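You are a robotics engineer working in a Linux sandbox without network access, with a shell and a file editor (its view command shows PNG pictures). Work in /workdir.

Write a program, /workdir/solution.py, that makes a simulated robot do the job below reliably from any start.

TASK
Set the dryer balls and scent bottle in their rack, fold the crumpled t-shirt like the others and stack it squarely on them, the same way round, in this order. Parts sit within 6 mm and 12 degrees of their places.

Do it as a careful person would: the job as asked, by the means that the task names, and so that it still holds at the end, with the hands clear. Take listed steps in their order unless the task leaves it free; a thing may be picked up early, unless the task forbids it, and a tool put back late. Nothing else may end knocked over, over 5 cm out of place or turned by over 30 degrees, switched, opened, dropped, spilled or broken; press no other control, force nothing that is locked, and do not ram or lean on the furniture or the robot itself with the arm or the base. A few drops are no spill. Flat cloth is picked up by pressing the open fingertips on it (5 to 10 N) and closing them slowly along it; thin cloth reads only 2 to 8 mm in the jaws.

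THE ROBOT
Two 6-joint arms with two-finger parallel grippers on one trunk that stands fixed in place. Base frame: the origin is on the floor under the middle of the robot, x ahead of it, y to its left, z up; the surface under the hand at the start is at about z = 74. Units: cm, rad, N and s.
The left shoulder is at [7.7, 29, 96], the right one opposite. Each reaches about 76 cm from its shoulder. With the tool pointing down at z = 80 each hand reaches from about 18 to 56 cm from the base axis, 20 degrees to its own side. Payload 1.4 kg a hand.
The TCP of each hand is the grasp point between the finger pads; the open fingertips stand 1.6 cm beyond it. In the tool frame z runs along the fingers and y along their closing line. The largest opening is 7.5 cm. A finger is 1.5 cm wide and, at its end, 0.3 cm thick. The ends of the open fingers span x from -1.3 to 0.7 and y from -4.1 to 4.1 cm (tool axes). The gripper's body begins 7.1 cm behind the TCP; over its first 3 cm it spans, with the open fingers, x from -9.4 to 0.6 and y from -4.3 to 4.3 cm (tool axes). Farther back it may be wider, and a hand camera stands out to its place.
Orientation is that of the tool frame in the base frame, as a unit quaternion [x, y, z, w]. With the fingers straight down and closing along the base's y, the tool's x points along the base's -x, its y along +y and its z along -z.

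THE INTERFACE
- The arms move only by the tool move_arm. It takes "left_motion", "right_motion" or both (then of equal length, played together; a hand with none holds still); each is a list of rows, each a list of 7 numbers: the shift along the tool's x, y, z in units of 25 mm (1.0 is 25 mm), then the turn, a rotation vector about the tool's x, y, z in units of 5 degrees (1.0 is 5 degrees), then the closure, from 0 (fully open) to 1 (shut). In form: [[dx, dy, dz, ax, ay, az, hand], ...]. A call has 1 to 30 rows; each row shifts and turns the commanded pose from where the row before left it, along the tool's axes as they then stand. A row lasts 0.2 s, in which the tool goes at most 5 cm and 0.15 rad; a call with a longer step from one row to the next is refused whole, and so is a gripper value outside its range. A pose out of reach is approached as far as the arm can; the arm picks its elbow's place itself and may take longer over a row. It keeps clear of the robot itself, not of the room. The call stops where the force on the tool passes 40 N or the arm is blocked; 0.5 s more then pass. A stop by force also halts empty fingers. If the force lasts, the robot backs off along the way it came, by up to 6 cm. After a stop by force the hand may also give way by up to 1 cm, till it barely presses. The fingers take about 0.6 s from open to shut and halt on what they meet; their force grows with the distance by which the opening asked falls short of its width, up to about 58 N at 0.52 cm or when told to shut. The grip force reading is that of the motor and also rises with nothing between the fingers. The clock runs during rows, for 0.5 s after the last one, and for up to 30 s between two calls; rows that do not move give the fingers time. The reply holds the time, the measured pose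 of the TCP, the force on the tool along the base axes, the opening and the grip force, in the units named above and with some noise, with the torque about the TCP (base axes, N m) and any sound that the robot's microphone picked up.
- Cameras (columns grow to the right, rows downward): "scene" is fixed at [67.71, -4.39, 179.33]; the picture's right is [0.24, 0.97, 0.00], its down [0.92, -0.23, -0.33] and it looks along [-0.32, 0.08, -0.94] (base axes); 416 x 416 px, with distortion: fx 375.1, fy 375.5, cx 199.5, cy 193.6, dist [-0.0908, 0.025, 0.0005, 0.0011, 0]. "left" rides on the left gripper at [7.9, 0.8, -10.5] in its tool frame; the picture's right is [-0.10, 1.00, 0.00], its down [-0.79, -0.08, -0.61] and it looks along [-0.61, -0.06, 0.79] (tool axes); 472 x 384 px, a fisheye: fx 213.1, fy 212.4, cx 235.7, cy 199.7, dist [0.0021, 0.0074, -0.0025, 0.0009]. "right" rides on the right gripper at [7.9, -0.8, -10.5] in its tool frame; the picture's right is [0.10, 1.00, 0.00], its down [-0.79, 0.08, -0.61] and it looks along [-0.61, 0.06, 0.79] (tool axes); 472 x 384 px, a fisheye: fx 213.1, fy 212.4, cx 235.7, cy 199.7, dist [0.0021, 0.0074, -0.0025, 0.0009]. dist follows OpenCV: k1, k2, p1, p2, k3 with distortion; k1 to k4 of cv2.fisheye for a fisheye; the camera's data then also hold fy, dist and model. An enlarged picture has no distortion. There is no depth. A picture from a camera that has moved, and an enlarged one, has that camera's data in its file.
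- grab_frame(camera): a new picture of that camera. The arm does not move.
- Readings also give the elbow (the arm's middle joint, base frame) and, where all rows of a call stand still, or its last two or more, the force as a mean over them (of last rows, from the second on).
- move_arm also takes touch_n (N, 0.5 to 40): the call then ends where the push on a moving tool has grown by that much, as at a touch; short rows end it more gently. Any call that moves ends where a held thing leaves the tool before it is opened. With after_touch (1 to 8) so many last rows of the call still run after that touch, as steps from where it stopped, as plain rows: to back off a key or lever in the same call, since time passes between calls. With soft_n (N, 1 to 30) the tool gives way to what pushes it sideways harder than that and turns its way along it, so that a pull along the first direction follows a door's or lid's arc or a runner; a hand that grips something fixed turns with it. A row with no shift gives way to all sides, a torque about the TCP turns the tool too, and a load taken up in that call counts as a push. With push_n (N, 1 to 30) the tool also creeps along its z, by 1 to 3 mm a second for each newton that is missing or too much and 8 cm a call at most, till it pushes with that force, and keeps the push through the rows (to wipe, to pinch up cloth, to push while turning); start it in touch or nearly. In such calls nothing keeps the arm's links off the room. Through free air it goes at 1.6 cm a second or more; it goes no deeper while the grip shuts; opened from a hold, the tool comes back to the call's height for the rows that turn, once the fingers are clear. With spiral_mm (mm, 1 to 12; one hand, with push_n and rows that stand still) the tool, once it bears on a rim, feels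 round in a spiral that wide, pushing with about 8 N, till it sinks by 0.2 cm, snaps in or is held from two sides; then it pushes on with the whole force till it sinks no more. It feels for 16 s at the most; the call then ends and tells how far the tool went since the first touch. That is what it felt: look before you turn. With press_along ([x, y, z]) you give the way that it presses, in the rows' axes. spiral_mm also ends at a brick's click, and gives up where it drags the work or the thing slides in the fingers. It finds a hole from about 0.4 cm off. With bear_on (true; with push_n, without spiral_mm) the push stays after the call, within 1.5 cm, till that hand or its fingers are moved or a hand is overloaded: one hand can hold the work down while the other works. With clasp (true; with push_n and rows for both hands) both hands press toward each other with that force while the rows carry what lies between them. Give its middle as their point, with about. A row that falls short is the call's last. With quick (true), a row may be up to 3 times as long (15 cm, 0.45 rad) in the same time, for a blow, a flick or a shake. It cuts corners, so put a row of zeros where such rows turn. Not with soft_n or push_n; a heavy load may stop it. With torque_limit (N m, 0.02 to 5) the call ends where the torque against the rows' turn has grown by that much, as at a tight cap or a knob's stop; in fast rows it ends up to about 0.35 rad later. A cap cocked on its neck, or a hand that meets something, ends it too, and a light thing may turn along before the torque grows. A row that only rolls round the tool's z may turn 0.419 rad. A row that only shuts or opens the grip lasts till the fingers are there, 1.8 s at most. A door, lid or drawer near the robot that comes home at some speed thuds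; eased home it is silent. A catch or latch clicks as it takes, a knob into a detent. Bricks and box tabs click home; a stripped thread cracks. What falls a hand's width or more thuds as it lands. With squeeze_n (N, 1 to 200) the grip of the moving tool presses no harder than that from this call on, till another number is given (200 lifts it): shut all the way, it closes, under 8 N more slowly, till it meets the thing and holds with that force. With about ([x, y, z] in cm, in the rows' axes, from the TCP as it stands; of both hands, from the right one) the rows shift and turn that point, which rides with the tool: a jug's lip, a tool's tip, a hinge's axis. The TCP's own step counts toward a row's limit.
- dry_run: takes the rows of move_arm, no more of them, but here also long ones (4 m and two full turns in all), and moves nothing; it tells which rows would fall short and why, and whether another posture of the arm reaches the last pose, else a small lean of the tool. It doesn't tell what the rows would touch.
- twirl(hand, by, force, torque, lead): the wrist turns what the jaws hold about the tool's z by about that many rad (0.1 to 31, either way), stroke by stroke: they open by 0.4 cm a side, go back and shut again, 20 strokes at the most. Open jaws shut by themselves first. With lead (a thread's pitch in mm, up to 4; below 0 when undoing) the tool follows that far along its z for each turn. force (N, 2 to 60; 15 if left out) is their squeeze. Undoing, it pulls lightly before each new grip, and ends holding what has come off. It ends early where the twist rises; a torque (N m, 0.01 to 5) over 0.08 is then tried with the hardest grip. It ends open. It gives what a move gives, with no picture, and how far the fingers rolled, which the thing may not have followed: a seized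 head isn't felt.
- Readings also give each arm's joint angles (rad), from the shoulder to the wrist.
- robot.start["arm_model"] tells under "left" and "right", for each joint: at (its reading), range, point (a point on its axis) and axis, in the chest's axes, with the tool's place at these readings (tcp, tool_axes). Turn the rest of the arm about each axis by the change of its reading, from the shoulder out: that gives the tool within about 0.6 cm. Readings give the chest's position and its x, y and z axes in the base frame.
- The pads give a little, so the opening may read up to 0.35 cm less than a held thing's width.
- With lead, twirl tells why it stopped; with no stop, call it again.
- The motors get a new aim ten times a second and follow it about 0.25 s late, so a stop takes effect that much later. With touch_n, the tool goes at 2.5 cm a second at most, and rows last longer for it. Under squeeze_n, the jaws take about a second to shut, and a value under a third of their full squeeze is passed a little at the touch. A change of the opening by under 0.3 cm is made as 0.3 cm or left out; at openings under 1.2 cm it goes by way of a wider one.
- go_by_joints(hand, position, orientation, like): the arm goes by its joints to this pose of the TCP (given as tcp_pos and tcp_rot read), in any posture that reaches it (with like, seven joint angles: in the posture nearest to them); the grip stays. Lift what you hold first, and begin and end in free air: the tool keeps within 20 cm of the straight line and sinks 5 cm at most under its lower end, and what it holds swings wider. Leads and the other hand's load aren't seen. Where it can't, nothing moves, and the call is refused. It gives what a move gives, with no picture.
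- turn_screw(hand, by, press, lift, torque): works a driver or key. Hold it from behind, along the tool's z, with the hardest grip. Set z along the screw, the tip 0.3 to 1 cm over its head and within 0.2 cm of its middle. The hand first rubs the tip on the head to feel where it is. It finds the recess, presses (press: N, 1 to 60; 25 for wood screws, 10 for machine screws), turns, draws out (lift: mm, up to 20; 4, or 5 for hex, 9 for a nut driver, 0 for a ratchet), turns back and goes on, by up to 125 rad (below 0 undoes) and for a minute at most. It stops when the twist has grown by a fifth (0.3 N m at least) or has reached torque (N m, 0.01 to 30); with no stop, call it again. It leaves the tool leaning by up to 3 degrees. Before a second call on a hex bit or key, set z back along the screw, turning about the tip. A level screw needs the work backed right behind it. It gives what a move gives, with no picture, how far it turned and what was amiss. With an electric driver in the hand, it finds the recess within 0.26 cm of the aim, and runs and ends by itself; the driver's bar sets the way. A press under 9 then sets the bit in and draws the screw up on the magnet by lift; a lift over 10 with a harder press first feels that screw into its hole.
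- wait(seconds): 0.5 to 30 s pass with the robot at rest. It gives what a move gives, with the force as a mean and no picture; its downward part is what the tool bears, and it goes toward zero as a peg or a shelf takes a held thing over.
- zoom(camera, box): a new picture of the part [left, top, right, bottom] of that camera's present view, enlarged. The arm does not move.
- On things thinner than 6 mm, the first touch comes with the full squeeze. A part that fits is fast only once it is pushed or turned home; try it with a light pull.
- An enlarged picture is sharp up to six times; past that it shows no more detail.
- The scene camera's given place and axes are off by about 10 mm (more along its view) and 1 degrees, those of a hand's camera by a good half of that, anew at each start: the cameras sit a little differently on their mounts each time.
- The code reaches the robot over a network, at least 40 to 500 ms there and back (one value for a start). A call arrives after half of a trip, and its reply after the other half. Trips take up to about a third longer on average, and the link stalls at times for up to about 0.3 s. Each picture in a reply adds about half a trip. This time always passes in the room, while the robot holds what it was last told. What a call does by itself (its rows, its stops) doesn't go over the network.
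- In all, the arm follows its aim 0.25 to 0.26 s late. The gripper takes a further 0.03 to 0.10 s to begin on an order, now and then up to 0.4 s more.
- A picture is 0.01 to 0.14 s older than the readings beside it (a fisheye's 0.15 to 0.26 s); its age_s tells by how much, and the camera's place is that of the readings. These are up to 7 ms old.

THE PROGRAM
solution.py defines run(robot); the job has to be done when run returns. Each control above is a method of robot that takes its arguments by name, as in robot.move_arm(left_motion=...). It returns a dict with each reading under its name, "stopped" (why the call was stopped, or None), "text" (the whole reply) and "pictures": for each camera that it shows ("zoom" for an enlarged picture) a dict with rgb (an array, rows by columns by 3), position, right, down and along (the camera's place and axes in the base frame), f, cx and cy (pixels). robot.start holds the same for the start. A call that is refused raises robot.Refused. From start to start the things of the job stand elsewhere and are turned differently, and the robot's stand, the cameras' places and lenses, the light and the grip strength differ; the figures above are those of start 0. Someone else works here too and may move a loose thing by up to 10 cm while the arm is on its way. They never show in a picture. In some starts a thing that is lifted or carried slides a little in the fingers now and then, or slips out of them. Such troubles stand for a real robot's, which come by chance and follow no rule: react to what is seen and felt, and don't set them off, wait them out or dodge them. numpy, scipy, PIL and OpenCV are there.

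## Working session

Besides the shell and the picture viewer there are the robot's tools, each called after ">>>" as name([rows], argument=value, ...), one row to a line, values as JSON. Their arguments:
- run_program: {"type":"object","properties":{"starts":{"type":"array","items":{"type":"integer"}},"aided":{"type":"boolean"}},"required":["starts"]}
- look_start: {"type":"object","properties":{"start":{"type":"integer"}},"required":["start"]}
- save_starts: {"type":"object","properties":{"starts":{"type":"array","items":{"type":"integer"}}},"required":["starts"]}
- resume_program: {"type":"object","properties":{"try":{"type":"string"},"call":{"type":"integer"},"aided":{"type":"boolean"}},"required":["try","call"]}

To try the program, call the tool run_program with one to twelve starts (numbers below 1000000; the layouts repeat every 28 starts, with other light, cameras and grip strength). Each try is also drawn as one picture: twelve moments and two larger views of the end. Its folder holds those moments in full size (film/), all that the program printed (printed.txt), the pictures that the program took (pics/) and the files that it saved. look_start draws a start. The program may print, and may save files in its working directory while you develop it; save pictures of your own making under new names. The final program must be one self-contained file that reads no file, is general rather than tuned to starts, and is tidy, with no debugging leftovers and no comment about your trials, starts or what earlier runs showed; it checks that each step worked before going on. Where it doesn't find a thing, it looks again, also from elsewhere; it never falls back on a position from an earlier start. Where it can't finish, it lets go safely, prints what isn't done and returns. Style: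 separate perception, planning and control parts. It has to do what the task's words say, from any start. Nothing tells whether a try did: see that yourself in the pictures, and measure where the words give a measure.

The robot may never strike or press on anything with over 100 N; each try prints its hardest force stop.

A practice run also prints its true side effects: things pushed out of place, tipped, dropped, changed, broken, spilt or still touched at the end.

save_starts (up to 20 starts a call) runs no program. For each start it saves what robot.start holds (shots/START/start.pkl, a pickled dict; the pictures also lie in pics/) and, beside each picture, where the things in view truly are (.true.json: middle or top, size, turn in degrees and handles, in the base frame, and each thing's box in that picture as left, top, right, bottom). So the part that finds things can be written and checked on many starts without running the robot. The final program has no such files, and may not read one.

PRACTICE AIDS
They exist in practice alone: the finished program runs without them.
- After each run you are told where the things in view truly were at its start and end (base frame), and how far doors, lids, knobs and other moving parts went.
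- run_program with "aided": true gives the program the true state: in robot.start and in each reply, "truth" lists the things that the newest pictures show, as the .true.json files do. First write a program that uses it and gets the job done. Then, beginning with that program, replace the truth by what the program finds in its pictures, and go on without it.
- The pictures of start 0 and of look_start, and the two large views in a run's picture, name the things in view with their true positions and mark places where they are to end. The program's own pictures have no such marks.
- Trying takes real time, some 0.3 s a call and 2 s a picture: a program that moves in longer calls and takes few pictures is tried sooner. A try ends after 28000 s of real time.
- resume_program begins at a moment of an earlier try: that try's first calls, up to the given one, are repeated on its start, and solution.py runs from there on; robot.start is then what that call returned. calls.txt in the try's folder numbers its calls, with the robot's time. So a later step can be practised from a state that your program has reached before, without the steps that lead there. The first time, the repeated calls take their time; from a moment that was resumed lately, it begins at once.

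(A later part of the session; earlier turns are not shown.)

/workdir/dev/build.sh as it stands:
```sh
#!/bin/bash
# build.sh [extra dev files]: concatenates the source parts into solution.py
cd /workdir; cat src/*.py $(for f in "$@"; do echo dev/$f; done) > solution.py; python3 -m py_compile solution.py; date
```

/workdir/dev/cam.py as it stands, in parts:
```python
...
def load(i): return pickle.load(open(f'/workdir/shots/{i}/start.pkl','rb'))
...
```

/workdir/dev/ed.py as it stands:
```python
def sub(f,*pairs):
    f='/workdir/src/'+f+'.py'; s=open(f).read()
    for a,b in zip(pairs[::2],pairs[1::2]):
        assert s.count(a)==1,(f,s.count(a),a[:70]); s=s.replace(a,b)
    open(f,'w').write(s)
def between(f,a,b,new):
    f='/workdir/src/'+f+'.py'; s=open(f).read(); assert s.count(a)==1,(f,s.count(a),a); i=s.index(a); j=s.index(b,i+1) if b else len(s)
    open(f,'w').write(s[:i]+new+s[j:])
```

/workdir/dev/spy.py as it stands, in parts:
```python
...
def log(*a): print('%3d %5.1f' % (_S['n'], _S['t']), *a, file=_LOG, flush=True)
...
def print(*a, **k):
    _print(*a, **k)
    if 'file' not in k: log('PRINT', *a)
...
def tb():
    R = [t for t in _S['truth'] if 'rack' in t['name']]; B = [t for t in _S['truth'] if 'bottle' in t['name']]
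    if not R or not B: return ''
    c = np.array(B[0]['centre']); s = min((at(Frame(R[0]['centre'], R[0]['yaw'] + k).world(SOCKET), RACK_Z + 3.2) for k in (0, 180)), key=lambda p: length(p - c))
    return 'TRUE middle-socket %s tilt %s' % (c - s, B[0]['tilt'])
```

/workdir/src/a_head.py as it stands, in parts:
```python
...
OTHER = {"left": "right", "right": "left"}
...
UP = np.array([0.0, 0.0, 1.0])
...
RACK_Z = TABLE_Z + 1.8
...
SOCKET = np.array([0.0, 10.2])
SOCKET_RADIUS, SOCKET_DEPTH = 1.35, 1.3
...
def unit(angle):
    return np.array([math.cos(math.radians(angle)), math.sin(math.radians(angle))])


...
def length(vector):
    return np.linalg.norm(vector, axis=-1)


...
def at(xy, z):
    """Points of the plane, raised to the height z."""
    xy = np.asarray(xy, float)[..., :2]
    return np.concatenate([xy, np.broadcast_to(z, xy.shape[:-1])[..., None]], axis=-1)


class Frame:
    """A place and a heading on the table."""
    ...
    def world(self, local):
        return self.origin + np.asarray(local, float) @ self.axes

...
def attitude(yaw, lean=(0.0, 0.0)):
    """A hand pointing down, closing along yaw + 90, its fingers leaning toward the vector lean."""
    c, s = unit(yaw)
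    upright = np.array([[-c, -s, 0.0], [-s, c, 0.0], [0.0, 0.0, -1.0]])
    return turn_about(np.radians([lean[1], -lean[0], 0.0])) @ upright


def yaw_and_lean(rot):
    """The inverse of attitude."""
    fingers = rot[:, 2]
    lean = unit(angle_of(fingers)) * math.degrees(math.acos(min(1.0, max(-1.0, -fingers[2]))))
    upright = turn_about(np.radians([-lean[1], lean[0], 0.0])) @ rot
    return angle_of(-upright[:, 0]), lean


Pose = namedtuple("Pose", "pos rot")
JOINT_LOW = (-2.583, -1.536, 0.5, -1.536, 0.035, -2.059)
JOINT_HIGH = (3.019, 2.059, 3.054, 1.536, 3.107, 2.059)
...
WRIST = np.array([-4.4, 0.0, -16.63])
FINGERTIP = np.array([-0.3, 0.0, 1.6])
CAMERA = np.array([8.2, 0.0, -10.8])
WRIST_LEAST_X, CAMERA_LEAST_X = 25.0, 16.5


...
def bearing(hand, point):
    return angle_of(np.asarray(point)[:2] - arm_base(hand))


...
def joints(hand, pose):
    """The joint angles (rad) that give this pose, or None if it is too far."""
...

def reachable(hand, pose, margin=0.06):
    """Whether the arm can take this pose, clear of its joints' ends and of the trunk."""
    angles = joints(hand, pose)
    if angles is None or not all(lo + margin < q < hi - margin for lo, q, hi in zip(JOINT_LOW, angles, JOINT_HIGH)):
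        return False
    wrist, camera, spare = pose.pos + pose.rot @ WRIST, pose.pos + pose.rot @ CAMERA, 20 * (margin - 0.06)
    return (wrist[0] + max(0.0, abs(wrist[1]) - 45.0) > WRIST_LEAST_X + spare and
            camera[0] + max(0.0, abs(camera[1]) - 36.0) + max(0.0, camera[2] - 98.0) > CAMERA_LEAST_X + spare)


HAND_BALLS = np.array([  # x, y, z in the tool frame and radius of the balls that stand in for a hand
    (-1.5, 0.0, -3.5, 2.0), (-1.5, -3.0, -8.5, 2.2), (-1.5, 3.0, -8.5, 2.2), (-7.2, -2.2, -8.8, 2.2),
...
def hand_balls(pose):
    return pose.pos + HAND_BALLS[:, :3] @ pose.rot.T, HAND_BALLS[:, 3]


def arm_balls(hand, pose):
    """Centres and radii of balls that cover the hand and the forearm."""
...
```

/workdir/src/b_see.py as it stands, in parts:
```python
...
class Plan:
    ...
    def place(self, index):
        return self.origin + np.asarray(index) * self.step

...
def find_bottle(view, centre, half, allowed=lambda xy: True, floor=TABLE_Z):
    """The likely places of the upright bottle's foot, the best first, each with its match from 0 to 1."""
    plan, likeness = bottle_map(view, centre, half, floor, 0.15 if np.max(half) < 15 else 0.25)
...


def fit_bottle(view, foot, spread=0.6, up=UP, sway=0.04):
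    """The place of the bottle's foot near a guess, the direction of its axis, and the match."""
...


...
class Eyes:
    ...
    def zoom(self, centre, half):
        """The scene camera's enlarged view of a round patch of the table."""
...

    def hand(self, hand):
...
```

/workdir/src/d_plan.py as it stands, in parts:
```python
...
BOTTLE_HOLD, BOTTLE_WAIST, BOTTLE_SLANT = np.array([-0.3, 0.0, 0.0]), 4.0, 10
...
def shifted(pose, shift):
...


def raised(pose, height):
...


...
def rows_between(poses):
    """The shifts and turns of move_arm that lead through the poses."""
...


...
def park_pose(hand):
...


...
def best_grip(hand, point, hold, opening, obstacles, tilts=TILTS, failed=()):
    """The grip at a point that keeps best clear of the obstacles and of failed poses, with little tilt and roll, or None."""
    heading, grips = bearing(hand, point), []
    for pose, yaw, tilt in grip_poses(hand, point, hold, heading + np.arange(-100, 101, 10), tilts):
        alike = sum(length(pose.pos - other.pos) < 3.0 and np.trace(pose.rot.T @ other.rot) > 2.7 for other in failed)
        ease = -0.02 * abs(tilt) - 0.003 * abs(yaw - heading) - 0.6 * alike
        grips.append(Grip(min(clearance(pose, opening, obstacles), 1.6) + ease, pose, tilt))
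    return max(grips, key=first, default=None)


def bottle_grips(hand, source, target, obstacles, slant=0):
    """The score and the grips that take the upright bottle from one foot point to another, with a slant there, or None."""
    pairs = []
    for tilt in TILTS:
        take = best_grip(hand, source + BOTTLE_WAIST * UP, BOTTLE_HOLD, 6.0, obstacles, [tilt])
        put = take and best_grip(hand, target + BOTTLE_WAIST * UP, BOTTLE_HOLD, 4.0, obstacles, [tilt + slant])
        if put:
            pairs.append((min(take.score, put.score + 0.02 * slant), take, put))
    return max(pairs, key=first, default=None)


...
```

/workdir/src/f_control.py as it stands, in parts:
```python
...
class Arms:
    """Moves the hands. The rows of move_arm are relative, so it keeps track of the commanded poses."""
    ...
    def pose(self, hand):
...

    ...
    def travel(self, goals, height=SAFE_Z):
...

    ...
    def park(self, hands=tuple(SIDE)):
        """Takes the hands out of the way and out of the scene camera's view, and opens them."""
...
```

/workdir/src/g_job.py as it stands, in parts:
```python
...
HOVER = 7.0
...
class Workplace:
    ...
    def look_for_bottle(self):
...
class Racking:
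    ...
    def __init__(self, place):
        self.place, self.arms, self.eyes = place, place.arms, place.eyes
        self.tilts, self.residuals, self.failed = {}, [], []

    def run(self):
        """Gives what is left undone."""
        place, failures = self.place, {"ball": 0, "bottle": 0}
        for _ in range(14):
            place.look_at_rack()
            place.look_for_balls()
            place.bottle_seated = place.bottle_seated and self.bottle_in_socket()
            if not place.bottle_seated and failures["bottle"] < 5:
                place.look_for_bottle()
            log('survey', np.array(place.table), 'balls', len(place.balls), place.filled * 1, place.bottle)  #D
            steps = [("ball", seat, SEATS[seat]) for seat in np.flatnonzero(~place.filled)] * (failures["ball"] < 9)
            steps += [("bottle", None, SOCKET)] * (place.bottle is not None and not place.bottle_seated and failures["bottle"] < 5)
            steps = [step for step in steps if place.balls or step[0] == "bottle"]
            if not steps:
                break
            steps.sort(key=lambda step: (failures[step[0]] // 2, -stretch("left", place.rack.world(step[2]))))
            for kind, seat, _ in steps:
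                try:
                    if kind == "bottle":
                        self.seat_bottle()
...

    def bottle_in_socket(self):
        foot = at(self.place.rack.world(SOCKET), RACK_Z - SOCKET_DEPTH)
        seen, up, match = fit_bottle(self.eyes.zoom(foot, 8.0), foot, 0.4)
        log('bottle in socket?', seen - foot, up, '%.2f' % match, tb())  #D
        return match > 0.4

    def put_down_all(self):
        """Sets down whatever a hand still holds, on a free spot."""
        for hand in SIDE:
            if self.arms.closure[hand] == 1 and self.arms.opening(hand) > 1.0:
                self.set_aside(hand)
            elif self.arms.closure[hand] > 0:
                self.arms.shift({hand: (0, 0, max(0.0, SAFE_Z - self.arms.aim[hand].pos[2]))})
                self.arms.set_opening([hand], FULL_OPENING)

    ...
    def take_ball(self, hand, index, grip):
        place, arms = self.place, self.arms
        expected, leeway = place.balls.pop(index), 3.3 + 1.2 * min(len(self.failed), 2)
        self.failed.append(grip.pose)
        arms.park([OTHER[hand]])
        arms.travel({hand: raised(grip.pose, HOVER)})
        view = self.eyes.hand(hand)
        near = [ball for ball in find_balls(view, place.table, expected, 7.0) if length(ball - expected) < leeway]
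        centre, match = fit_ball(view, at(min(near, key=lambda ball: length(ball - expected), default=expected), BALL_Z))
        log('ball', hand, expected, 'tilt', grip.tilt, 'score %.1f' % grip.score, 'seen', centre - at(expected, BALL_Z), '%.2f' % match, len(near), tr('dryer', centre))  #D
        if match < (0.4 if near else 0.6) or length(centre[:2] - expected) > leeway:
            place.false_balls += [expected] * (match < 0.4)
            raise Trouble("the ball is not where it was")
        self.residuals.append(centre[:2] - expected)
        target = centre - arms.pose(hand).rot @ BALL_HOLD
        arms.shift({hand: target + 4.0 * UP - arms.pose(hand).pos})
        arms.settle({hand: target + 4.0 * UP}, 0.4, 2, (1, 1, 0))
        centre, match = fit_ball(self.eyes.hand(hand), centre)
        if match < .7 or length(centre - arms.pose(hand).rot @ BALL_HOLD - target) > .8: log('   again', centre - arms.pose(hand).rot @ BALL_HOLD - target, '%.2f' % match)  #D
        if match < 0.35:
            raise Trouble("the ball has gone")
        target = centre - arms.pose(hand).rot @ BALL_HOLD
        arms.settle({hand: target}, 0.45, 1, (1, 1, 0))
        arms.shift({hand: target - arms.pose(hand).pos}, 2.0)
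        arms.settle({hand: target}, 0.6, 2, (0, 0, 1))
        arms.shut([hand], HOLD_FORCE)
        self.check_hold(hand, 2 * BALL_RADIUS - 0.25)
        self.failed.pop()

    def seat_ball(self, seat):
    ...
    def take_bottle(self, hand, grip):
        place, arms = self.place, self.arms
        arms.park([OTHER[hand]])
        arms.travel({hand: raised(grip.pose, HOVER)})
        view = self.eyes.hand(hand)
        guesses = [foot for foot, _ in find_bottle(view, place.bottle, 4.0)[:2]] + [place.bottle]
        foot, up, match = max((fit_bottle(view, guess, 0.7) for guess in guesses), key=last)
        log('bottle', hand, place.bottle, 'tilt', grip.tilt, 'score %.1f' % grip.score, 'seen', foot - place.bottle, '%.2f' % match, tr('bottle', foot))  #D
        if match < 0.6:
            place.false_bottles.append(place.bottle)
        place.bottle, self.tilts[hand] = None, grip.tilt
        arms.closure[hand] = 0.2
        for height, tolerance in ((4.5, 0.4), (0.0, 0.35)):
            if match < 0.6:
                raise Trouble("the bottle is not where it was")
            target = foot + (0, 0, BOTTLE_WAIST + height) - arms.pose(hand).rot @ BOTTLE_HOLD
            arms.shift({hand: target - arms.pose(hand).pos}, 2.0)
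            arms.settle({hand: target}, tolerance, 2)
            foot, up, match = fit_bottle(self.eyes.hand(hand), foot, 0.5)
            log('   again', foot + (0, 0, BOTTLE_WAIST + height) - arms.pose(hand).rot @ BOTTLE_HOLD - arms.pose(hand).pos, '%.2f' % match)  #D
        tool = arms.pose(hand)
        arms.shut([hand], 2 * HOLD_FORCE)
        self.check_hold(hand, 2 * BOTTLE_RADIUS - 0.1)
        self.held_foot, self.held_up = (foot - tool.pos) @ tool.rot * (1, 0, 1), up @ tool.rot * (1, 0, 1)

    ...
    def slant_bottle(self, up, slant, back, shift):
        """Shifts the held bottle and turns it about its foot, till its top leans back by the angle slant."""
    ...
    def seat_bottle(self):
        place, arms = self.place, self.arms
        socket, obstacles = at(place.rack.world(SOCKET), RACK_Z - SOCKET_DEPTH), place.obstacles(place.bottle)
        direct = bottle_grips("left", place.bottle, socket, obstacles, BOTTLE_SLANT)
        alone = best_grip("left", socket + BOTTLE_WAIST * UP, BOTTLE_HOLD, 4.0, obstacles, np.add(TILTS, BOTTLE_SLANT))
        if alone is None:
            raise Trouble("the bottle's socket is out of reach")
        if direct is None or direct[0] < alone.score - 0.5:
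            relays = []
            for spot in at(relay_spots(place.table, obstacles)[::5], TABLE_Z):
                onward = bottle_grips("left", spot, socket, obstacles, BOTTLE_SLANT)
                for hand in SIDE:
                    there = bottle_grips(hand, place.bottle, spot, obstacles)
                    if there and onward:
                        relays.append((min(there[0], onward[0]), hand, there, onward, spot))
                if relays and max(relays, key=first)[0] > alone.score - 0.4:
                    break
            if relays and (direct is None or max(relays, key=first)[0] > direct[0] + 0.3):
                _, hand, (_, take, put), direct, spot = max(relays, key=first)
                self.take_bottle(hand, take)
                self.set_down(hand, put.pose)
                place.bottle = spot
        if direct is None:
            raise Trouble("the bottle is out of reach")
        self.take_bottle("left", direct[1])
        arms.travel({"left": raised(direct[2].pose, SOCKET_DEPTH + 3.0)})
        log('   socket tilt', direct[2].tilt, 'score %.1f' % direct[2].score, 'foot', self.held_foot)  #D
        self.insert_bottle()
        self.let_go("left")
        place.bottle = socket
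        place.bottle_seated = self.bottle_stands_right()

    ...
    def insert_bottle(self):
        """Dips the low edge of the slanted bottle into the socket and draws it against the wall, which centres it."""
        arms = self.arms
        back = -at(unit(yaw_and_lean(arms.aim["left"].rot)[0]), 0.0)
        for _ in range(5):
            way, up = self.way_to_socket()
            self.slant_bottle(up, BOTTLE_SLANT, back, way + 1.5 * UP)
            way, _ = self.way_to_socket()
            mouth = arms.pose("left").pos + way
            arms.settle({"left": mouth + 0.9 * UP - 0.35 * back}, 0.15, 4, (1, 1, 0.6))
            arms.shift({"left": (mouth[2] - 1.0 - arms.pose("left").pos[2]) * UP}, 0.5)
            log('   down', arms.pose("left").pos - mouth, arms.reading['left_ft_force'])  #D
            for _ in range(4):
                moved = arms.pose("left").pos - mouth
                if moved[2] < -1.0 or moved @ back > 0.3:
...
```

>>> run_program(starts=[11,14,20,6], aided=true)

```text
start 11: the program crashed; ended at 33 s after 24 calls; force stops 0; side effects: none; picture: runs/039_start11/film.png
truly, at the start (base frame, cm): wooden ball rack middle [61.0, 17.3, 74.9], turned -113.0 degrees; wool dryer ball middle [32.1, 14.3, 76.6], turned -162.0 degrees; wool dryer ball middle [39.8, 11.0, 76.6], turned -94.0 degrees; wool dryer ball middle [29.9, -7.4, 76.6], turned 8.0 degrees; wool dryer ball middle [41.3, 2.7, 76.6], turned 70.0 degrees; wool dryer ball middle [53.4, -0.5, 76.6], turned -77.0 degrees; wool dryer ball middle [42.6, -26.8, 76.6], turned 177.0 degrees; scent bottle middle [22.0, -0.6, 77.2], turned -113.0 degrees; teal t-shirt middle [50.7, -17.5, 76.2], its own corners (two of the hem, then the upper outer ends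) [[45.7, -20.0, 74.3], [51.1, -17.0, 74.2], [54.1, -23.7, 74.1], [46.1, -6.1, 74.2]], the middle of its top edge [55.2, -13.9, 74.2], 22% lying open; folded teal t-shirt middle [52.4, -45.1, 77.1], turned -88.0 degrees; folded teal t-shirt middle [52.2, -44.8, 75.0], turned -91.0 degrees
truly, at the end (base frame, cm): wooden ball rack middle [61.0, 17.3, 74.9], turned -113.0 degrees; wool dryer ball middle [32.1, 14.3, 76.6], turned -162.0 degrees; wool dryer ball middle [39.8, 11.0, 76.6], turned -94.0 degrees; wool dryer ball middle [29.9, -7.4, 76.6], turned 8.0 degrees; wool dryer ball middle [41.3, 2.7, 76.6], turned 70.0 degrees; wool dryer ball middle [53.4, -0.5, 76.6], turned -77.0 degrees; wool dryer ball middle [42.6, -26.8, 76.6], turned 177.0 degrees; scent bottle middle [22.0, -0.6, 77.2], turned -113.0 degrees; teal t-shirt middle [50.7, -17.5, 76.2], its own corners (two of the hem, then the upper outer ends) [[45.7, -20.0, 74.3], [51.1, -17.0, 74.2], [54.1, -23.7, 74.1], [46.1, -6.1, 74.2]], the middle of its top edge [55.2, -13.9, 74.2], 22% lying open; folded teal t-shirt middle [52.4, -45.1, 77.1], turned -88.0 degrees; folded teal t-shirt middle [52.2, -44.8, 75.0], turned -91.0 degrees
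Traceback (most recent call last):
  File "solution.py", line 1343, in run
    r.seat_bottle(); place.look_at_rack(); r.bottle_in_socket()
    ~~~~~~~~~~~~~^^
  File "solution.py", line 1257, in seat_bottle
    self.take_bottle("left", direct[1])
    ~~~~~~~~~~~~~~~~^^^^^^^^^^^^^^^^^^^
  File "solution.py", line 1202, in take_bottle
    arms.shift({hand: target - arms.pose(hand).pos}, 2.0)
    ~~~~~~~~~~^^^^^^^^^^^^^^^^^^^^^^^^^^^^^^^^^^^^^^^^^^^
  File "solution.py", line 854, in shift
    self.move({hand: [shifted(self.aim[hand], shift)] for hand, shift in shifts.items()}, step)
    ~~~~~~~~~^^^^^^^^^^^^^^^^^^^^^^^^^^^^^^^^^^^^^^^^^^^^^^^^^^^^^^^^^^^^^^^^^^^^^^^^^^^^^^^^^^
  File "solution.py", line 851, in move
    raise Trouble("the arm fell short of a pose")
<run_path>.Trouble: the arm fell short of a pose

start 14: the program ran to its end; ended at 94 s after 65 calls; force stops 0; side effects: none; picture: runs/039_start14/film.png
truly, at the start (base frame, cm): wooden ball rack middle [55.9, 34.9, 74.9], turned 93.0 degrees; wool dryer ball middle [47.6, 3.8, 76.6], turned -4.0 degrees; wool dryer ball middle [67.3, 3.4, 76.6], turned -174.0 degrees; wool dryer ball middle [53.1, 21.6, 76.6], turned 3.0 degrees; wool dryer ball middle [41.5, 19.9, 76.6], turned 33.0 degrees; wool dryer ball middle [43.2, -5.8, 76.6], turned 35.0 degrees; wool dryer ball middle [35.1, -21.6, 76.6], turned -111.0 degrees; scent bottle middle [42.5, -15.3, 77.2], turned 22.0 degrees; teal t-shirt middle [57.2, -14.0, 76.2], its own corners (two of the hem, then the upper outer ends) [[52.1, -16.4, 74.3], [57.6, -13.4, 74.2], [60.4, -20.2, 74.1], [52.8, -2.5, 74.1]], the middle of its top edge [61.7, -10.5, 74.2], 22% lying open
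truly, at the end (base frame, cm): wooden ball rack middle [55.9, 34.9, 74.9], turned 93.0 degrees; wool dryer ball middle [47.6, 3.8, 76.6], turned -4.0 degrees; wool dryer ball middle [67.3, 3.4, 76.6], turned -174.0 degrees; wool dryer ball middle [53.1, 21.6, 76.6], turned 3.0 degrees; wool dryer ball middle [41.5, 19.9, 76.6], turned 33.0 degrees; wool dryer ball middle [43.2, -5.8, 76.6], turned 35.0 degrees; wool dryer ball middle [35.1, -21.6, 76.6], turned -111.0 degrees; scent bottle middle [46.0, 34.4, 77.7], turned 105.0 degrees; teal t-shirt middle [57.2, -14.0, 76.2], its own corners (two of the hem, then the upper outer ends) [[52.1, -16.4, 74.3], [57.6, -13.4, 74.2], [60.4, -20.2, 74.1], [52.8, -2.5, 74.1]], the middle of its top edge [61.7, -10.5, 74.2], 22% lying open; wooden tray middle [50.0, 73.0, 75.1], turned -90.0 degrees

start 20: the program ran to its end; ended at 81 s after 62 calls; force stops 0; side effects: none; picture: runs/039_start20/film.png
truly, at the start (base frame, cm): wooden ball rack middle [42.1, 14.5, 74.9], turned -78.0 degrees; wool dryer ball middle [22.3, 9.9, 76.6], turned -114.0 degrees; wool dryer ball middle [39.6, -1.9, 76.6], turned 14.0 degrees; wool dryer ball middle [48.8, 0.4, 76.6], turned 49.0 degrees; wool dryer ball middle [27.7, -15.3, 76.6], turned -73.0 degrees; wool dryer ball middle [25.5, -7.5, 76.6], turned -98.0 degrees; wool dryer ball middle [21.4, -28.4, 76.6], turned -167.0 degrees; scent bottle middle [31.5, -30.8, 77.2], turned -88.0 degrees; teal t-shirt middle [42.2, -24.0, 76.2], its own corners (two of the hem, then the upper outer ends) [[37.1, -26.4, 74.3], [42.6, -23.4, 74.2], [45.4, -30.2, 74.1], [37.8, -12.5, 74.1]], the middle of its top edge [46.7, -20.5, 74.2], 22% lying open
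truly, at the end (base frame, cm): wooden ball rack middle [42.1, 14.5, 74.9], turned -78.0 degrees; wool dryer ball middle [22.3, 9.9, 76.6], turned -114.0 degrees; wool dryer ball middle [39.6, -1.9, 76.6], turned 14.0 degrees; wool dryer ball middle [48.8, 0.4, 76.6], turned 49.0 degrees; wool dryer ball middle [27.7, -15.3, 76.6], turned -73.0 degrees; wool dryer ball middle [25.5, -7.5, 76.6], turned -98.0 degrees; wool dryer ball middle [21.4, -28.4, 76.6], turned -167.0 degrees; scent bottle middle [52.0, 16.5, 77.7], turned -46.0 degrees; teal t-shirt middle [42.2, -24.0, 76.2], its own corners (two of the hem, then the upper outer ends) [[37.1, -26.4, 74.3], [42.6, -23.4, 74.2], [45.4, -30.2, 74.1], [37.8, -12.5, 74.1]], the middle of its top edge [46.7, -20.5, 74.2], 22% lying open; wooden tray middle [35.0, 63.0, 75.1], turned -90.0 degrees; folded teal t-shirt middle [43.9, -64.2, 77.1], turned -109.0 degrees; folded teal t-shirt middle [43.7, -63.7, 75.0], turned -111.0 degrees

start 6: the program ran to its end; ended at 109 s after 65 calls; force stops 0; side effects: none; picture: runs/039_start6/film.png
truly, at the start (base frame, cm): wooden ball rack middle [36.3, 18.9, 74.9], turned 176.0 degrees; wool dryer ball middle [42.4, -1.5, 76.6], turned 37.0 degrees; wool dryer ball middle [65.2, -1.3, 76.6], turned 160.0 degrees; wool dryer ball middle [54.1, 4.6, 76.6], turned 12.0 degrees; wool dryer ball middle [37.8, -11.1, 76.6], turned 175.0 degrees; wool dryer ball middle [29.0, -20.3, 76.6], turned -143.0 degrees; wool dryer ball middle [45.3, -39.1, 76.6], turned -176.0 degrees; scent bottle middle [36.3, -25.4, 77.2], turned -50.0 degrees; teal t-shirt middle [54.4, -20.8, 76.2], its own corners (two of the hem, then the upper outer ends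) [[49.3, -23.0, 74.3], [54.8, -20.2, 74.2], [57.6, -27.0, 74.1], [50.1, -9.2, 74.2]], the middle of its top edge [59.0, -17.3, 74.2], 22% lying open
truly, at the end (base frame, cm): wooden ball rack middle [35.9, 19.1, 74.9], turned 174.0 degrees; wool dryer ball middle [42.4, -1.5, 76.6], turned 37.0 degrees; wool dryer ball middle [65.2, -1.3, 76.6], turned 160.0 degrees; wool dryer ball middle [54.1, 4.6, 76.6], turned 12.0 degrees; wool dryer ball middle [37.8, -11.1, 76.6], turned 175.0 degrees; wool dryer ball middle [29.0, -20.3, 76.6], turned -143.0 degrees; wool dryer ball middle [45.3, -39.1, 76.6], turned -176.0 degrees; scent bottle middle [34.9, 9.2, 77.7], turned 5.0 degrees; teal t-shirt middle [54.4, -20.8, 76.2], its own corners (two of the hem, then the upper outer ends) [[49.3, -23.0, 74.3], [54.8, -20.2, 74.2], [57.6, -27.0, 74.1], [50.1, -9.2, 74.2]], the middle of its top edge [59.0, -17.3, 74.2], 22% lying open; wooden tray middle [45.0, 63.0, 75.1], turned -90.0 degrees; folded teal t-shirt middle [50.8, -65.0, 77.1], turned -82.0 degrees; folded teal t-shirt middle [50.8, -64.1, 75.0], turned -85.0 degrees
```

```bash
cd /workdir && for s in 11 14 20 6; do echo == $s; sed -n '/socket tilt/,$p' runs/039_start$s/log.txt | cut -c1-150; done
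```

```text
== 11
== 14
 46  70.0    socket tilt 10 score 1.4 foot [-0.1  0.   4.1]
 47  70.0    way [-1.4 -0.3 -3.5] slid [-0.1 -0.1  0. ] up [-0.2 -0.   1. ] 0.95 0.96 TRUE middle-socket [0.4 0.4 4.4] tilt 10
 49  72.5    way [ 1.1 -0.3 -0.7] slid [-0.  -0.1 -0.3] up [-0.1 -0.   1. ] 0.81 0.88 TRUE middle-socket [-1.8  0.1  1.1] tilt 9
 53  78.2    down [ 0.4  0.1 -0.9] [0.3, -0.1, 1.2]
 54  79.7    swept [ 0.4  0.  -1.5] [6.8, 1.8, -0.3]
 55  81.4    eased [ 0.5  0.1 -1.7] [-6.8, -1.4, 4.3] slack 1.3
 56  81.4    way [-1.1 -0.2  1.6] slid [-0.5 -0.1 -0.2] up [-0.2  0.   1. ] 0.91 0.94 TRUE middle-socket [-0.2 -0.1 -1.2] tilt 11
 58  83.4    way [-0.8  0.   1.8] slid [-0.1 -0.1 -0.4] up [ 0. -0.  1.] 0.86 0.86 TRUE middle-socket [ 0.4 -0.1 -1.3] tilt 1
 62  88.4    let go: top [0.5 0.4 5.2] [0. 0. 1.] 0.86 TRUE middle-socket [ 0.3  0.  -1.3] tilt 0
 65  93.0 bottle in socket? [0.1 0.1 0.1] [ 0. -0.  1.] 0.76 TRUE middle-socket [ 0.3  0.  -1.3] tilt 0
== 20
 41  58.5    socket tilt 10 score 1.4 foot [ 0.1 -0.   3.9]
 42  58.5    way [-0.4  0.4 -4.6] slid [-0.2  0.1 -0.1] up [-0.1  0.   1. ] 0.99 1.00 TRUE middle-socket [-0.5 -0.3  4.3] tilt 10
 44  60.6    way [ 0.8  0.  -0.9] slid [-0.1  0.  -0.1] up [-0.2  0.   1. ] 0.99 0.99 TRUE middle-socket [-1.4 -0.   0.1] tilt 11
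 49  65.8    down [0.1 0.  0.4] [-5.6, 1.0, 4.6]
 50  67.2    swept [-0.1  0.  -0.5] [5.0, -1.0, 4.6]
 51  68.5    swept [-0.3  0.  -0.5] [6.3, -2.6, 2.0]
 52  69.9    eased [-0.1  0.  -0.5] [-6.7, 1.3, 5.4] slack 1.2
 53  69.9    way [-0.6  0.2  1.3] slid [-0.8 -0.  -0.1] up [-0.2  0.1  1. ] 0.97 0.99 TRUE middle-socket [-0.7 -0.  -1.2] tilt 13
 55  71.9    way [-0.3  0.   1. ] slid [-1.9 -0.  -1.1] up [-0. -0.  1.] 0.38 1.00 TRUE middle-socket [-0.1 -0.2 -1.3] tilt 0
 59  76.1    let go: top [ 0.1 -0.1  5.2] [ 0. -0.  1.] 0.94 TRUE middle-socket [-0.1 -0.1 -1.3] tilt 0
 62  80.7 bottle in socket? [ 0.5 -0.  -0.1] [-0. -0.  1.] 0.78 TRUE middle-socket [-0.1 -0.1 -1.3] tilt 0
== 6
 43  74.8    socket tilt 10 score 1.4 foot [-0.3  0.   3.6]
 44  74.8    way [ 0.   0.2 -4. ] slid [0.2 0.1 0.2] up [-0.2  0.1  1. ] 0.90 0.97 TRUE middle-socket [-1.   0.5  4. ] tilt 11
 46  77.6    way [ 0.   0.  -1.4] slid [0.3 0.  0.2] up [-0.1  0.1  1. ] 0.99 0.99 TRUE middle-socket [-0.9  0.6  1.3] tilt 10
 51  85.1    down [ 0.3 -0.2 -0.1] [-0.7, 0.0, 0.8]
 52  86.8    swept [ 0.2 -0.1 -0.8] [4.3, -3.5, -0.8]
 53  88.5    swept [-0.2  0.1 -0.6] [3.9, -3.1, -1.0]
 54  90.2    swept [-0.6  0.4 -0.7] [3.6, -3.7, -0.3]
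 55  92.5    eased [-0.4  0.2 -1.2] [-3.3, 1.8, 4.1] slack 2.2
 56  92.5    way [-0.8  0.3  1.1] slid [-0.2  0.2  0.1] up [-0.2  0.1  1. ] 0.96 0.99 TRUE middle-socket [-0.3  0.5 -1.2] tilt 11
 58  95.5    way [-0.3  0.2  1.6] slid [ 0.1 -0.   0.1] up [ 0. -0.  1.] 0.99 1.00 TRUE middle-socket [ 0.1  0.1 -1.3] tilt 1
 62 101.3    let go: top [0.4 0.  5.3] [0. 0. 1.] 0.90 TRUE middle-socket [ 0.1  0.2 -1.3] tilt 0
 65 107.4 bottle in socket? [-0.3  0.   0. ] [ 0. -0.  1.] 0.68 TRUE middle-socket [ 0.1  0.2 -1.3] tilt 0
```

```bash
cd /workdir && cut -c1-330 runs/039_start11/log.txt; cd dev; cat > t12.py <<'E'
from lib import *
obs=np.array([[90,90,70,1.]])
rack=Frame((61.8,17.5),247); sock=at(rack.world(SOCKET),74.5)
s,t,p=bottle_grips('left',np.array([22,-1,74.]),sock,obs,10)
for g in (t,p): print(g.tilt,g.score,yaw_and_lean(g.pose.rot),np.array(joints('left',g.pose)),g.pose.pos+g.pose.rot@WRIST,hand_balls(g.pose)[0][7])
E
python3 t12.py
```

```text
  6   5.6 rack [61.  17.6] 246.0 0.41691911220550537
  8  11.6 rack close [61.8 17.6 74.4] 0.87 scene [60.8 17.5 76. ] true-seen [-0.8 -0.3  0.5]
 19  17.2 bottle candidates [(1.08, [22.0, -1.0]), (0.55, [80.0, 42.0])]
 21  28.3 bottle left [22.  -1.1 74. ] tilt 40 score 0.6 seen [-0.1  2.4 -0.9] 0.94 true-seen [ 0.1 -1.9  4.1]
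 23  30.6    again [ 0.5 -0.2  0.1] 0.96
 24  32.8    !! SHORT {'left hand out of reach, approached as far as the arm can': "row 3 (row 3: the arm would meet the robot's body; short by 0.8 cm and 0.0 rad)"} {'left': array([22.6,  0.8, 78. ]), 'right': array([ 20. , -56.8,  96.2])}
40 0.6200000000000001 (-122.7004277886672, array([-21.61, -33.66])) [ 0.89  0.45  2.22  0.21  0.91 -1.17] [26.08  5.35 93.37] [29.27 10.32 80.81]
50 0.6000000000000001 (-14.191794587559157, array([ 48.47, -12.26])) [ 0.25  1.27  0.82  0.18  1.57 -0.  ] [61.39 15.99 92.33] [57.87 16.88 78.93]
```

```bash
cd /workdir/dev && cat > x_probe.py <<'E'
def run(robot):
    arms = Arms(robot); arms.park()
    R = np.random.default_rng(1); out = []
    while len(out) < 700:
        p = np.array([R.uniform(10, 30), R.uniform(-22, 55), R.choice([76, 78, 84, 90])]); yaw = bearing('left', p) + R.uniform(-105, 105)
        tilt = R.uniform(-40, 45) * R.choice([0, 1, 1]); pose = Pose(p, attitude(yaw, tilt * unit(yaw)))
        q = joints('left', pose)
        if q is None or not all(lo + .05 < a < hi - .05 for lo, a, hi in zip(JOINT_LOW, q, JOINT_HIGH)): continue
        if (pose.pos + pose.rot @ WRIST)[0] > 32 and hand_balls(pose)[0][:, 0].min() > 22: continue
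        mid = Pose(np.array([38., 25, 92]), attitude(0)); pre = shifted(pose, (8, 0, 3))
        rows = rows_between([arms.aim['left'], mid, pre, pose])
        t = robot.dry_run(left_motion=[[*map(float, r), 0.0] for r in rows])['text']
        out.append((pose.pos, pose.rot, t))
    pickle.dump(out, open('probe.pkl', 'wb'))
E
./build.sh spy.py x_probe.py
```

```text
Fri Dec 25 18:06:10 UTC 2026
```

>>> run_program(starts=[14])

```text
start 14: the program ran to its end; ended at 155 s after 703 calls; force stops 0; side effects: none; picture: runs/040_start14/film.png
truly, at the start (base frame, cm): wooden ball rack middle [55.9, 34.9, 74.9], turned 93.0 degrees; wool dryer ball middle [47.6, 3.8, 76.6], turned -4.0 degrees; wool dryer ball middle [67.3, 3.4, 76.6], turned -174.0 degrees; wool dryer ball middle [53.1, 21.6, 76.6], turned 3.0 degrees; wool dryer ball middle [41.5, 19.9, 76.6], turned 33.0 degrees; wool dryer ball middle [43.2, -5.8, 76.6], turned 35.0 degrees; wool dryer ball middle [35.1, -21.6, 76.6], turned -111.0 degrees; scent bottle middle [42.5, -15.3, 77.2], turned 22.0 degrees; teal t-shirt middle [57.2, -14.0, 76.2], its own corners (two of the hem, then the upper outer ends) [[52.1, -16.4, 74.3], [57.6, -13.4, 74.2], [60.4, -20.2, 74.1], [52.8, -2.5, 74.1]], the middle of its top edge [61.7, -10.5, 74.2], 22% lying open
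truly, at the end (base frame, cm): wooden ball rack middle [55.9, 34.9, 74.9], turned 93.0 degrees; wool dryer ball middle [47.6, 3.8, 76.6], turned -4.0 degrees; wool dryer ball middle [67.3, 3.4, 76.6], turned -174.0 degrees; wool dryer ball middle [53.1, 21.6, 76.6], turned 3.0 degrees; wool dryer ball middle [41.5, 19.9, 76.6], turned 33.0 degrees; wool dryer ball middle [43.2, -5.8, 76.6], turned 35.0 degrees; wool dryer ball middle [35.1, -21.6, 76.6], turned -111.0 degrees; scent bottle middle [42.5, -15.3, 77.2], turned 22.0 degrees; teal t-shirt middle [57.2, -14.0, 76.2], its own corners (two of the hem, then the upper outer ends) [[52.1, -16.4, 74.3], [57.6, -13.4, 74.2], [60.4, -20.2, 74.1], [52.8, -2.5, 74.1]], the middle of its top edge [61.7, -10.5, 74.2], 22% lying open; wooden tray middle [50.0, 73.0, 75.1], turned -90.0 degrees
```

```bash
cd /workdir/dev && python3 - <<'E'
import pickle,re,collections
P=pickle.load(open('/workdir/runs/040_start14/probe.pkl','rb'))
c=collections.Counter(re.sub(r'\d+\.\d+','#',t)[:230] for _,_,t in P)
for k,v in c.most_common(8): print(v,repr(k))
E
```

```text
371 'every row is in reach'
141 "left hand would fall short: row 3 (row 3: the arm would meet the robot's body; short by # cm and # rad; no clear posture reaches the last pose from here)"
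75 "left hand would fall short: row 2, 3 (row 2: the arm would meet the robot's body; short by # cm and # rad; no clear posture reaches the last pose from here)"
37 "left hand would fall short: row 3 (row 3: the arm would meet the robot's body; short by # cm and # rad; no clear posture reaches the last pose from here; it does with the tool turned by [-#, #, #] rad about the base axes)"
14 "left hand would fall short: row 3 (row 3: the arm would meet the robot's body; short by # cm and # rad; no clear posture reaches the last pose from here; it does with the tool turned by [-#, #, -#] rad about the base axes)"
12 'left hand would fall short: row 2 (row 2: joint 4 at its end (1 is at the shoulder); short by # cm and # rad; another posture of the arm reaches the last pose)'
8 "left hand would fall short: row 3 (row 3: the arm would meet the robot's body; short by # cm and # rad; no clear posture reaches the last pose from here; it does with the tool turned by [#, #, #] rad about the base axes)"
7 'left hand would fall short: row 2, 3 (row 2: joint 4 at its end (1 is at the shoulder); short by # cm and # rad; another posture of the arm reaches the last pose)'
```

```bash
cd /workdir/dev && cat > t13.py <<'E'
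from lib import *
P=pickle.load(open('/workdir/runs/040_start14/probe.pkl','rb'))
D=[(Pose(p,r),'every' in t) for p,r,t in P if 'every' in t or ('body' in t and '3' in t.split('(')[0] and 'joint' not in t)]
ok=np.array([o for _,o in D]); cur=np.array([reachable('left',p,0.04) for p,_ in D])
print(len(D),ok.sum(),'current: false ok',(cur&~ok).sum(),'false bad',(~cur&ok).sum())
B=np.array([arm_balls('left',p)[0] for p,_ in D]); Rr=arm_balls('left',D[0][0])[1]
def gap(x):
    hx,hy,top,bx,br,bz,rr=x
    d=np.stack([B[...,0]-hx,np.abs(B[...,1])-hy,B[...,2]-top],-1); g1=length(np.maximum(d,0))+np.minimum(d.max(-1),0)-Rr
    g2=np.hypot(np.hypot(B[:,:9,0]-bx,B[:,:9,1]-30),np.maximum(np.abs(B[:,:9,2]-bz)-rr,0))-br-Rr[:9]
    return np.minimum(g1.min(1),g2.min(1))
from scipy.optimize import differential_evolution as de
r=de(lambda x:np.log1p(np.exp(-gap(x)*np.where(ok,1,-1)*1.5)).sum(),[(5,25),(5,40),(80,130),(0,14),(2,12),(80,100),(0,20)],seed=0,maxiter=150,tol=1e-4)
g=gap(r.x); print(r.x,r.fun,((g>0)!=ok).sum()); print(np.sort(g[~ok])[::-1][:12],np.sort(g[ok])[:12])
E
python3 t13.py
```

```text
665 371 current: false ok 9 false bad 149
[17.99 40.   86.23  1.66 12.   84.61  6.03] 163.94261998595 59
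[3.94 3.86 3.53 3.49 3.01 2.84 2.51 2.51 2.43 2.19 2.02 1.72] [-2.24 -2.13 -1.65 -1.43 -1.43 -1.43 -1.43 -1.43 -1.43 -1.39 -1.3  -1.19]
```

```bash
cd /workdir/dev && cat >> t13.py <<'E'
for (p,o),c in zip(D,cur):
    if c and not o:
        y,l=yaw_and_lean(p.rot); b=hand_balls(p)[0]; k=b[:,0].argmin(); print(p.pos,round(y),round(l@unit(y)),'wrist',p.pos+p.rot@WRIST,'minball',k,b[k])
def gap2(x,B=B):
    g=9
    for hx,hy,lo,top in (x[:4],x[4:8]):
        d=np.stack([B[...,0]-hx,np.abs(B[...,1])-hy,np.maximum(B[...,2]-top,lo-B[...,2])],-1); g=np.minimum(g,(length(np.maximum(d,0))+np.minimum(d.max(-1),0)-Rr)[:,:9].min(1))
    return g
r=de(lambda x:np.log1p(np.exp(-gap2(x)*np.where(ok,1,-1)*1.5)).sum(),[(5,25),(2,40),(60,100),(75,130)]*2,seed=0,maxiter=300,tol=1e-4,popsize=20)
g=gap2(r.x); print(r.x,r.fun,((g>0)!=ok).sum()); print(np.sort(g[~ok])[::-1][:12],np.sort(g[ok])[:12])
E
sed -i 's/^r=de(lambda x:np.log1p(np.exp(-gap(x).*$//; s/^g=gap(r.x).*$//' t13.py; python3 t13.py
```

```text
665 371 current: false ok 9 false bad 149
[11.64 49.36 76.  ] -7 -30 wrist [23.76 47.93 88.12] minball 7 [10.04 49.55 89.46]
[15.31 46.69 84.  ] -39 -39 wrist [26.1  37.9  94.11] minball 7 [15.67 46.4  97.55]
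[26.54 51.39 76.  ] 36 30 wrist [22.78 48.66 92.56] minball 7 [16.39 44.02 81.15]
[27.32  3.39 78.  ] 9 19 wrist [26.22  3.21 95.17] minball 7 [16.25  1.63 85.63]
[23.51  0.56 78.  ] -139 25 wrist [25.8   2.55 94.93] minball 3 [19.95  0.37 89.02]
[17.94 20.28 84.  ] 40 -31 wrist [27.33 28.29 95.98] minball 7 [16.83 19.33 97.48]
[29.02  0.6  78.  ] -9 28 wrist [25.29  1.2  94.78] minball 7 [16.91  2.53 83.79]
[21.4  42.97 76.  ] 115 44 wrist [25.   35.35 90.99] minball 4 [19.82 41.16 87.33]
[17.69 30.81 84.  ] 16 -39 wrist [31.1  34.68 94.05] minball 7 [18.19 30.95 97.55]
[17.86 40.   95.94 92.21 17.83 40.   65.65 85.45] 195.62192384125552 77
[5.77 3.94 3.66 3.53 3.21 3.07 2.57 2.51 2.19 2.04 2.02 1.94] [-1.8  -1.69 -1.51 -1.35 -1.29 -1.04 -1.04 -0.91 -0.87 -0.71 -0.65 -0.65]
```

```bash
cd /workdir/dev && head -6 t13.py > t14.py && cat >> t14.py <<'E'
W=np.array([p.pos+p.rot@WRIST for p,_ in D]); H=B[:,:9]; r9=Rr[:9]
def feats(x):
    wx,wy,hx,hz,sx,sr=x
    a=W[:,0]+np.maximum(0,np.abs(W[:,1])-wy)*.7-wx
    b=(np.maximum(H[...,0]-hx,np.maximum(H[...,2]-hz,np.abs(H[...,1])-44))-r9).min(1)
    c=(np.hypot(H[...,0]-sx,H[...,1]-30)-sr-r9+np.maximum(H[...,2]-99,0)).min(1)
    return np.minimum(np.minimum(a,b),c)
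from scipy.optimize import differential_evolution as de
r=de(lambda x:(np.log1p(np.exp(-feats(x)*np.where(ok,1,-1)*2))*np.where(ok,1,3)).sum(),[(10,30),(20,55),(5,25),(80,105),(0,12),(2,16)],seed=0,maxiter=200,tol=1e-4)
g=feats(r.x); print(r.x,r.fun,((g>0)&~ok).sum(),((g<0)&ok).sum()); print(np.sort(g[~ok])[::-1][:12],np.sort(g[ok])[:12])
for i in np.argsort(-g*~ok)[:8]:
    p=D[i][0]; y,l=yaw_and_lean(p.rot); print('%.1f'%g[i],p.pos,round(y),round(l@unit(y)),'wrist',W[i],'fore',B[i,9],B[i,13])
E
python3 t14.py
```

```text
665 371 current: false ok 9 false bad 149
[10.   48.13 18.31 86.32  7.67  5.98] 196.44060073697995 10 44
[ 0.92  0.69  0.62  0.6   0.55  0.5   0.13  0.09  0.07  0.03 -0.02 -0.06] [-3.77 -2.93 -2.22 -2.16 -2.02 -1.73 -1.52 -1.52 -1.52 -1.52 -1.52 -1.52]
0.9 [14.3  46.15 84.  ] 31 0 wrist [ 18.09  48.4  100.63] fore [  6.7   31.07 122.39] [ 18.09  48.4  108.03]
0.7 [21.41  0.94 84.  ] -106 0 wrist [ 20.21  -3.3  100.63] fore [ 11.41  17.31 119.62] [ 20.21  -3.3  108.03]
0.6 [17.69 30.81 84.  ] 16 -39 wrist [31.1  34.68 94.05] fore [ 20.07  32.63 119.35] [35.71 35.54 99.78]
0.6 [22.52 30.28 84.  ] -91 -24 wrist [22.34 19.51 97.42] fore [  8.68  28.28 122.37] [ 23.76  18.6  104.62]
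0.5 [17.99 34.71 90.  ] -59 0 wrist [ 20.26  30.94 106.63] fore [ -4.35  29.32 119.32] [ 20.26  30.94 114.03]
0.5 [23.51  0.56 78.  ] -139 25 wrist [25.8   2.55 94.93] fore [ 14.61  18.06 119.13] [ 25.62   2.81 102.33]
0.1 [15.58 28.2  90.  ] 53 -16 wrist [ 20.81  35.21 104.81] fore [  0.21  27.97 121.11] [ 22.41  35.76 112.01]
0.1 [20.23 30.47 84.  ] 83 0 wrist [ 20.73  34.84 100.63] fore [  0.26  28.11 121.15] [ 20.73  34.84 108.03]
```

```bash
cd /workdir/dev && cat > e1.py <<'E'
from ed import *
sub('a_head','CAMERA = np.array([8.2, 0.0, -10.8])\nWRIST_LEAST_X, CAMERA_LEAST_X = 25.0, 16.5\n','')
between('a_head','def reachable','HAND_BALLS =','''def body_gap(pose):
    """The free space between a hand and the robot's stand, trunk and shoulders."""
    centres, radii = hand_balls(pose)
    x, y, z = centres.T
    stand = np.maximum(x - 18.3, np.maximum(z - 86.3, np.abs(y) - 44.0))
    trunk = np.maximum(x - 14.5, np.abs(y) - 20.0)
    shoulder = np.hypot(x - 7.7, np.abs(y) - 30.0) - 6.0 + np.maximum(z - 99.0, 0.0)
    return (np.minimum(np.minimum(stand, trunk), shoulder) - radii).min()


def reachable(hand, pose, margin=0.06):
    """Whether the arm can take this pose, clear of its joints' ends and of the robot's body."""
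    angles = joints(hand, pose)
    if angles is None or not all(lo + margin < q < hi - margin for lo, q, hi in zip(JOINT_LOW, angles, JOINT_HIGH)):
        return False
    return pose.pos[0] > 38.0 or body_gap(pose) > 25.0 * margin


''')
sub('d_plan','''def bottle_grips(hand, source, target, obstacles, slant=0):''','''def bottle_grips(hand, source, target, obstacles, failed, slant=0):''',
'6.0, obstacles, [tilt])','6.0, obstacles, [tilt], failed)','4.0, obstacles, [tilt + slant])','4.0, obstacles, [tilt + slant], failed)',
'ease = -0.02 * abs(tilt) - 0.003 * abs(yaw - heading) - 0.6 * alike','ease = -0.02 * abs(tilt) - 0.003 * abs(yaw - heading) - 0.6 * alike - 0.2 * max(0.0, 4.5 - body_gap(pose))')
sub('g_job','bottle_grips("left", place.bottle, socket, obstacles, BOTTLE_SLANT)','bottle_grips("left", place.bottle, socket, obstacles, self.failed, BOTTLE_SLANT)',
'bottle_grips("left", spot, socket, obstacles, BOTTLE_SLANT)','bottle_grips("left", spot, socket, obstacles, self.failed, BOTTLE_SLANT)',
'bottle_grips(hand, place.bottle, spot, obstacles)','bottle_grips(hand, place.bottle, spot, obstacles, self.failed)',
'''        place, arms = self.place, self.arms
        arms.park([OTHER[hand]])
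        arms.travel({hand: raised(grip.pose, HOVER)})
        view = self.eyes.hand(hand)
        guesses''','''        place, arms = self.place, self.arms
        self.failed.append(grip.pose)
        arms.park([OTHER[hand]])
        arms.travel({hand: raised(grip.pose, HOVER)})
        view = self.eyes.hand(hand)
        guesses''',
'''        self.held_foot, self.held_up =''','''        self.failed.pop()
        self.held_foot, self.held_up =''',
'self.slant_bottle(up, BOTTLE_SLANT, back, way + 1.5 * UP)','self.slant_bottle(up, BOTTLE_SLANT, back, way + 2.3 * UP)',
'raised(direct[2].pose, SOCKET_DEPTH + 3.0)','raised(direct[2].pose, SOCKET_DEPTH + 4.0)',
'''        self.tilts, self.residuals, self.failed = {}, [], []
''','''        self.tilts, self.residuals, self.failed = {}, [], []
        self.held_foot = self.held_up = None
''',
'''            if not place.bottle_seated and failures["bottle"] < 5:
                place.look_for_bottle()
''','''            if not place.bottle_seated and failures["bottle"] < 5:
                place.bottle = self.bottle_on_rack()
                if place.bottle is None:
                    place.look_for_bottle()
''',
'place.bottle_seated = place.bottle_seated and self.bottle_in_socket()','place.bottle_seated = place.bottle_seated and self.bottle_on_rack() is not None')
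between('g_job','    def bottle_in_socket','    def put_down_all','''    def bottle_on_rack(self):
        """The foot of the bottle if it stands in or over its socket, else None."""
        foot = at(self.place.rack.world(SOCKET), RACK_Z - SOCKET_DEPTH)
        view = self.eyes.zoom(foot, 8.0)
        found = find_bottle(view, foot, 2.0, floor=foot[2])
        seen, up, match = fit_bottle(view, foot, 0.4)
        log('bottle on rack?', [(p - foot, round(m, 2)) for p, m in found[:1]], '%.2f' % match, tb())  #D
        return foot if found and found[0][1] + match > 0.95 else None

''')
E
python3 e1.py && python3 - <<'E'
from lib import *
P=pickle.load(open('/workdir/runs/040_start14/probe.pkl','rb'))
D=[(Pose(p,r),'every' in t) for p,r,t in P if 'every' in t or ('body' in t and '3' in t.split('(')[0] and 'joint' not in t)]
ok=np.array([o for _,o in D])
for m in (.03,.045):
    cur=np.array([reachable('left',p,m) for p,_ in D]); print(m,(cur&~ok).sum(),(~cur&ok).sum())
print(body_gap(park_pose('left')))
E
./build.sh spy.py
```

```text
0.03 3 132
0.045 2 146
12.299038105676658
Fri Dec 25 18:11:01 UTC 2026
```

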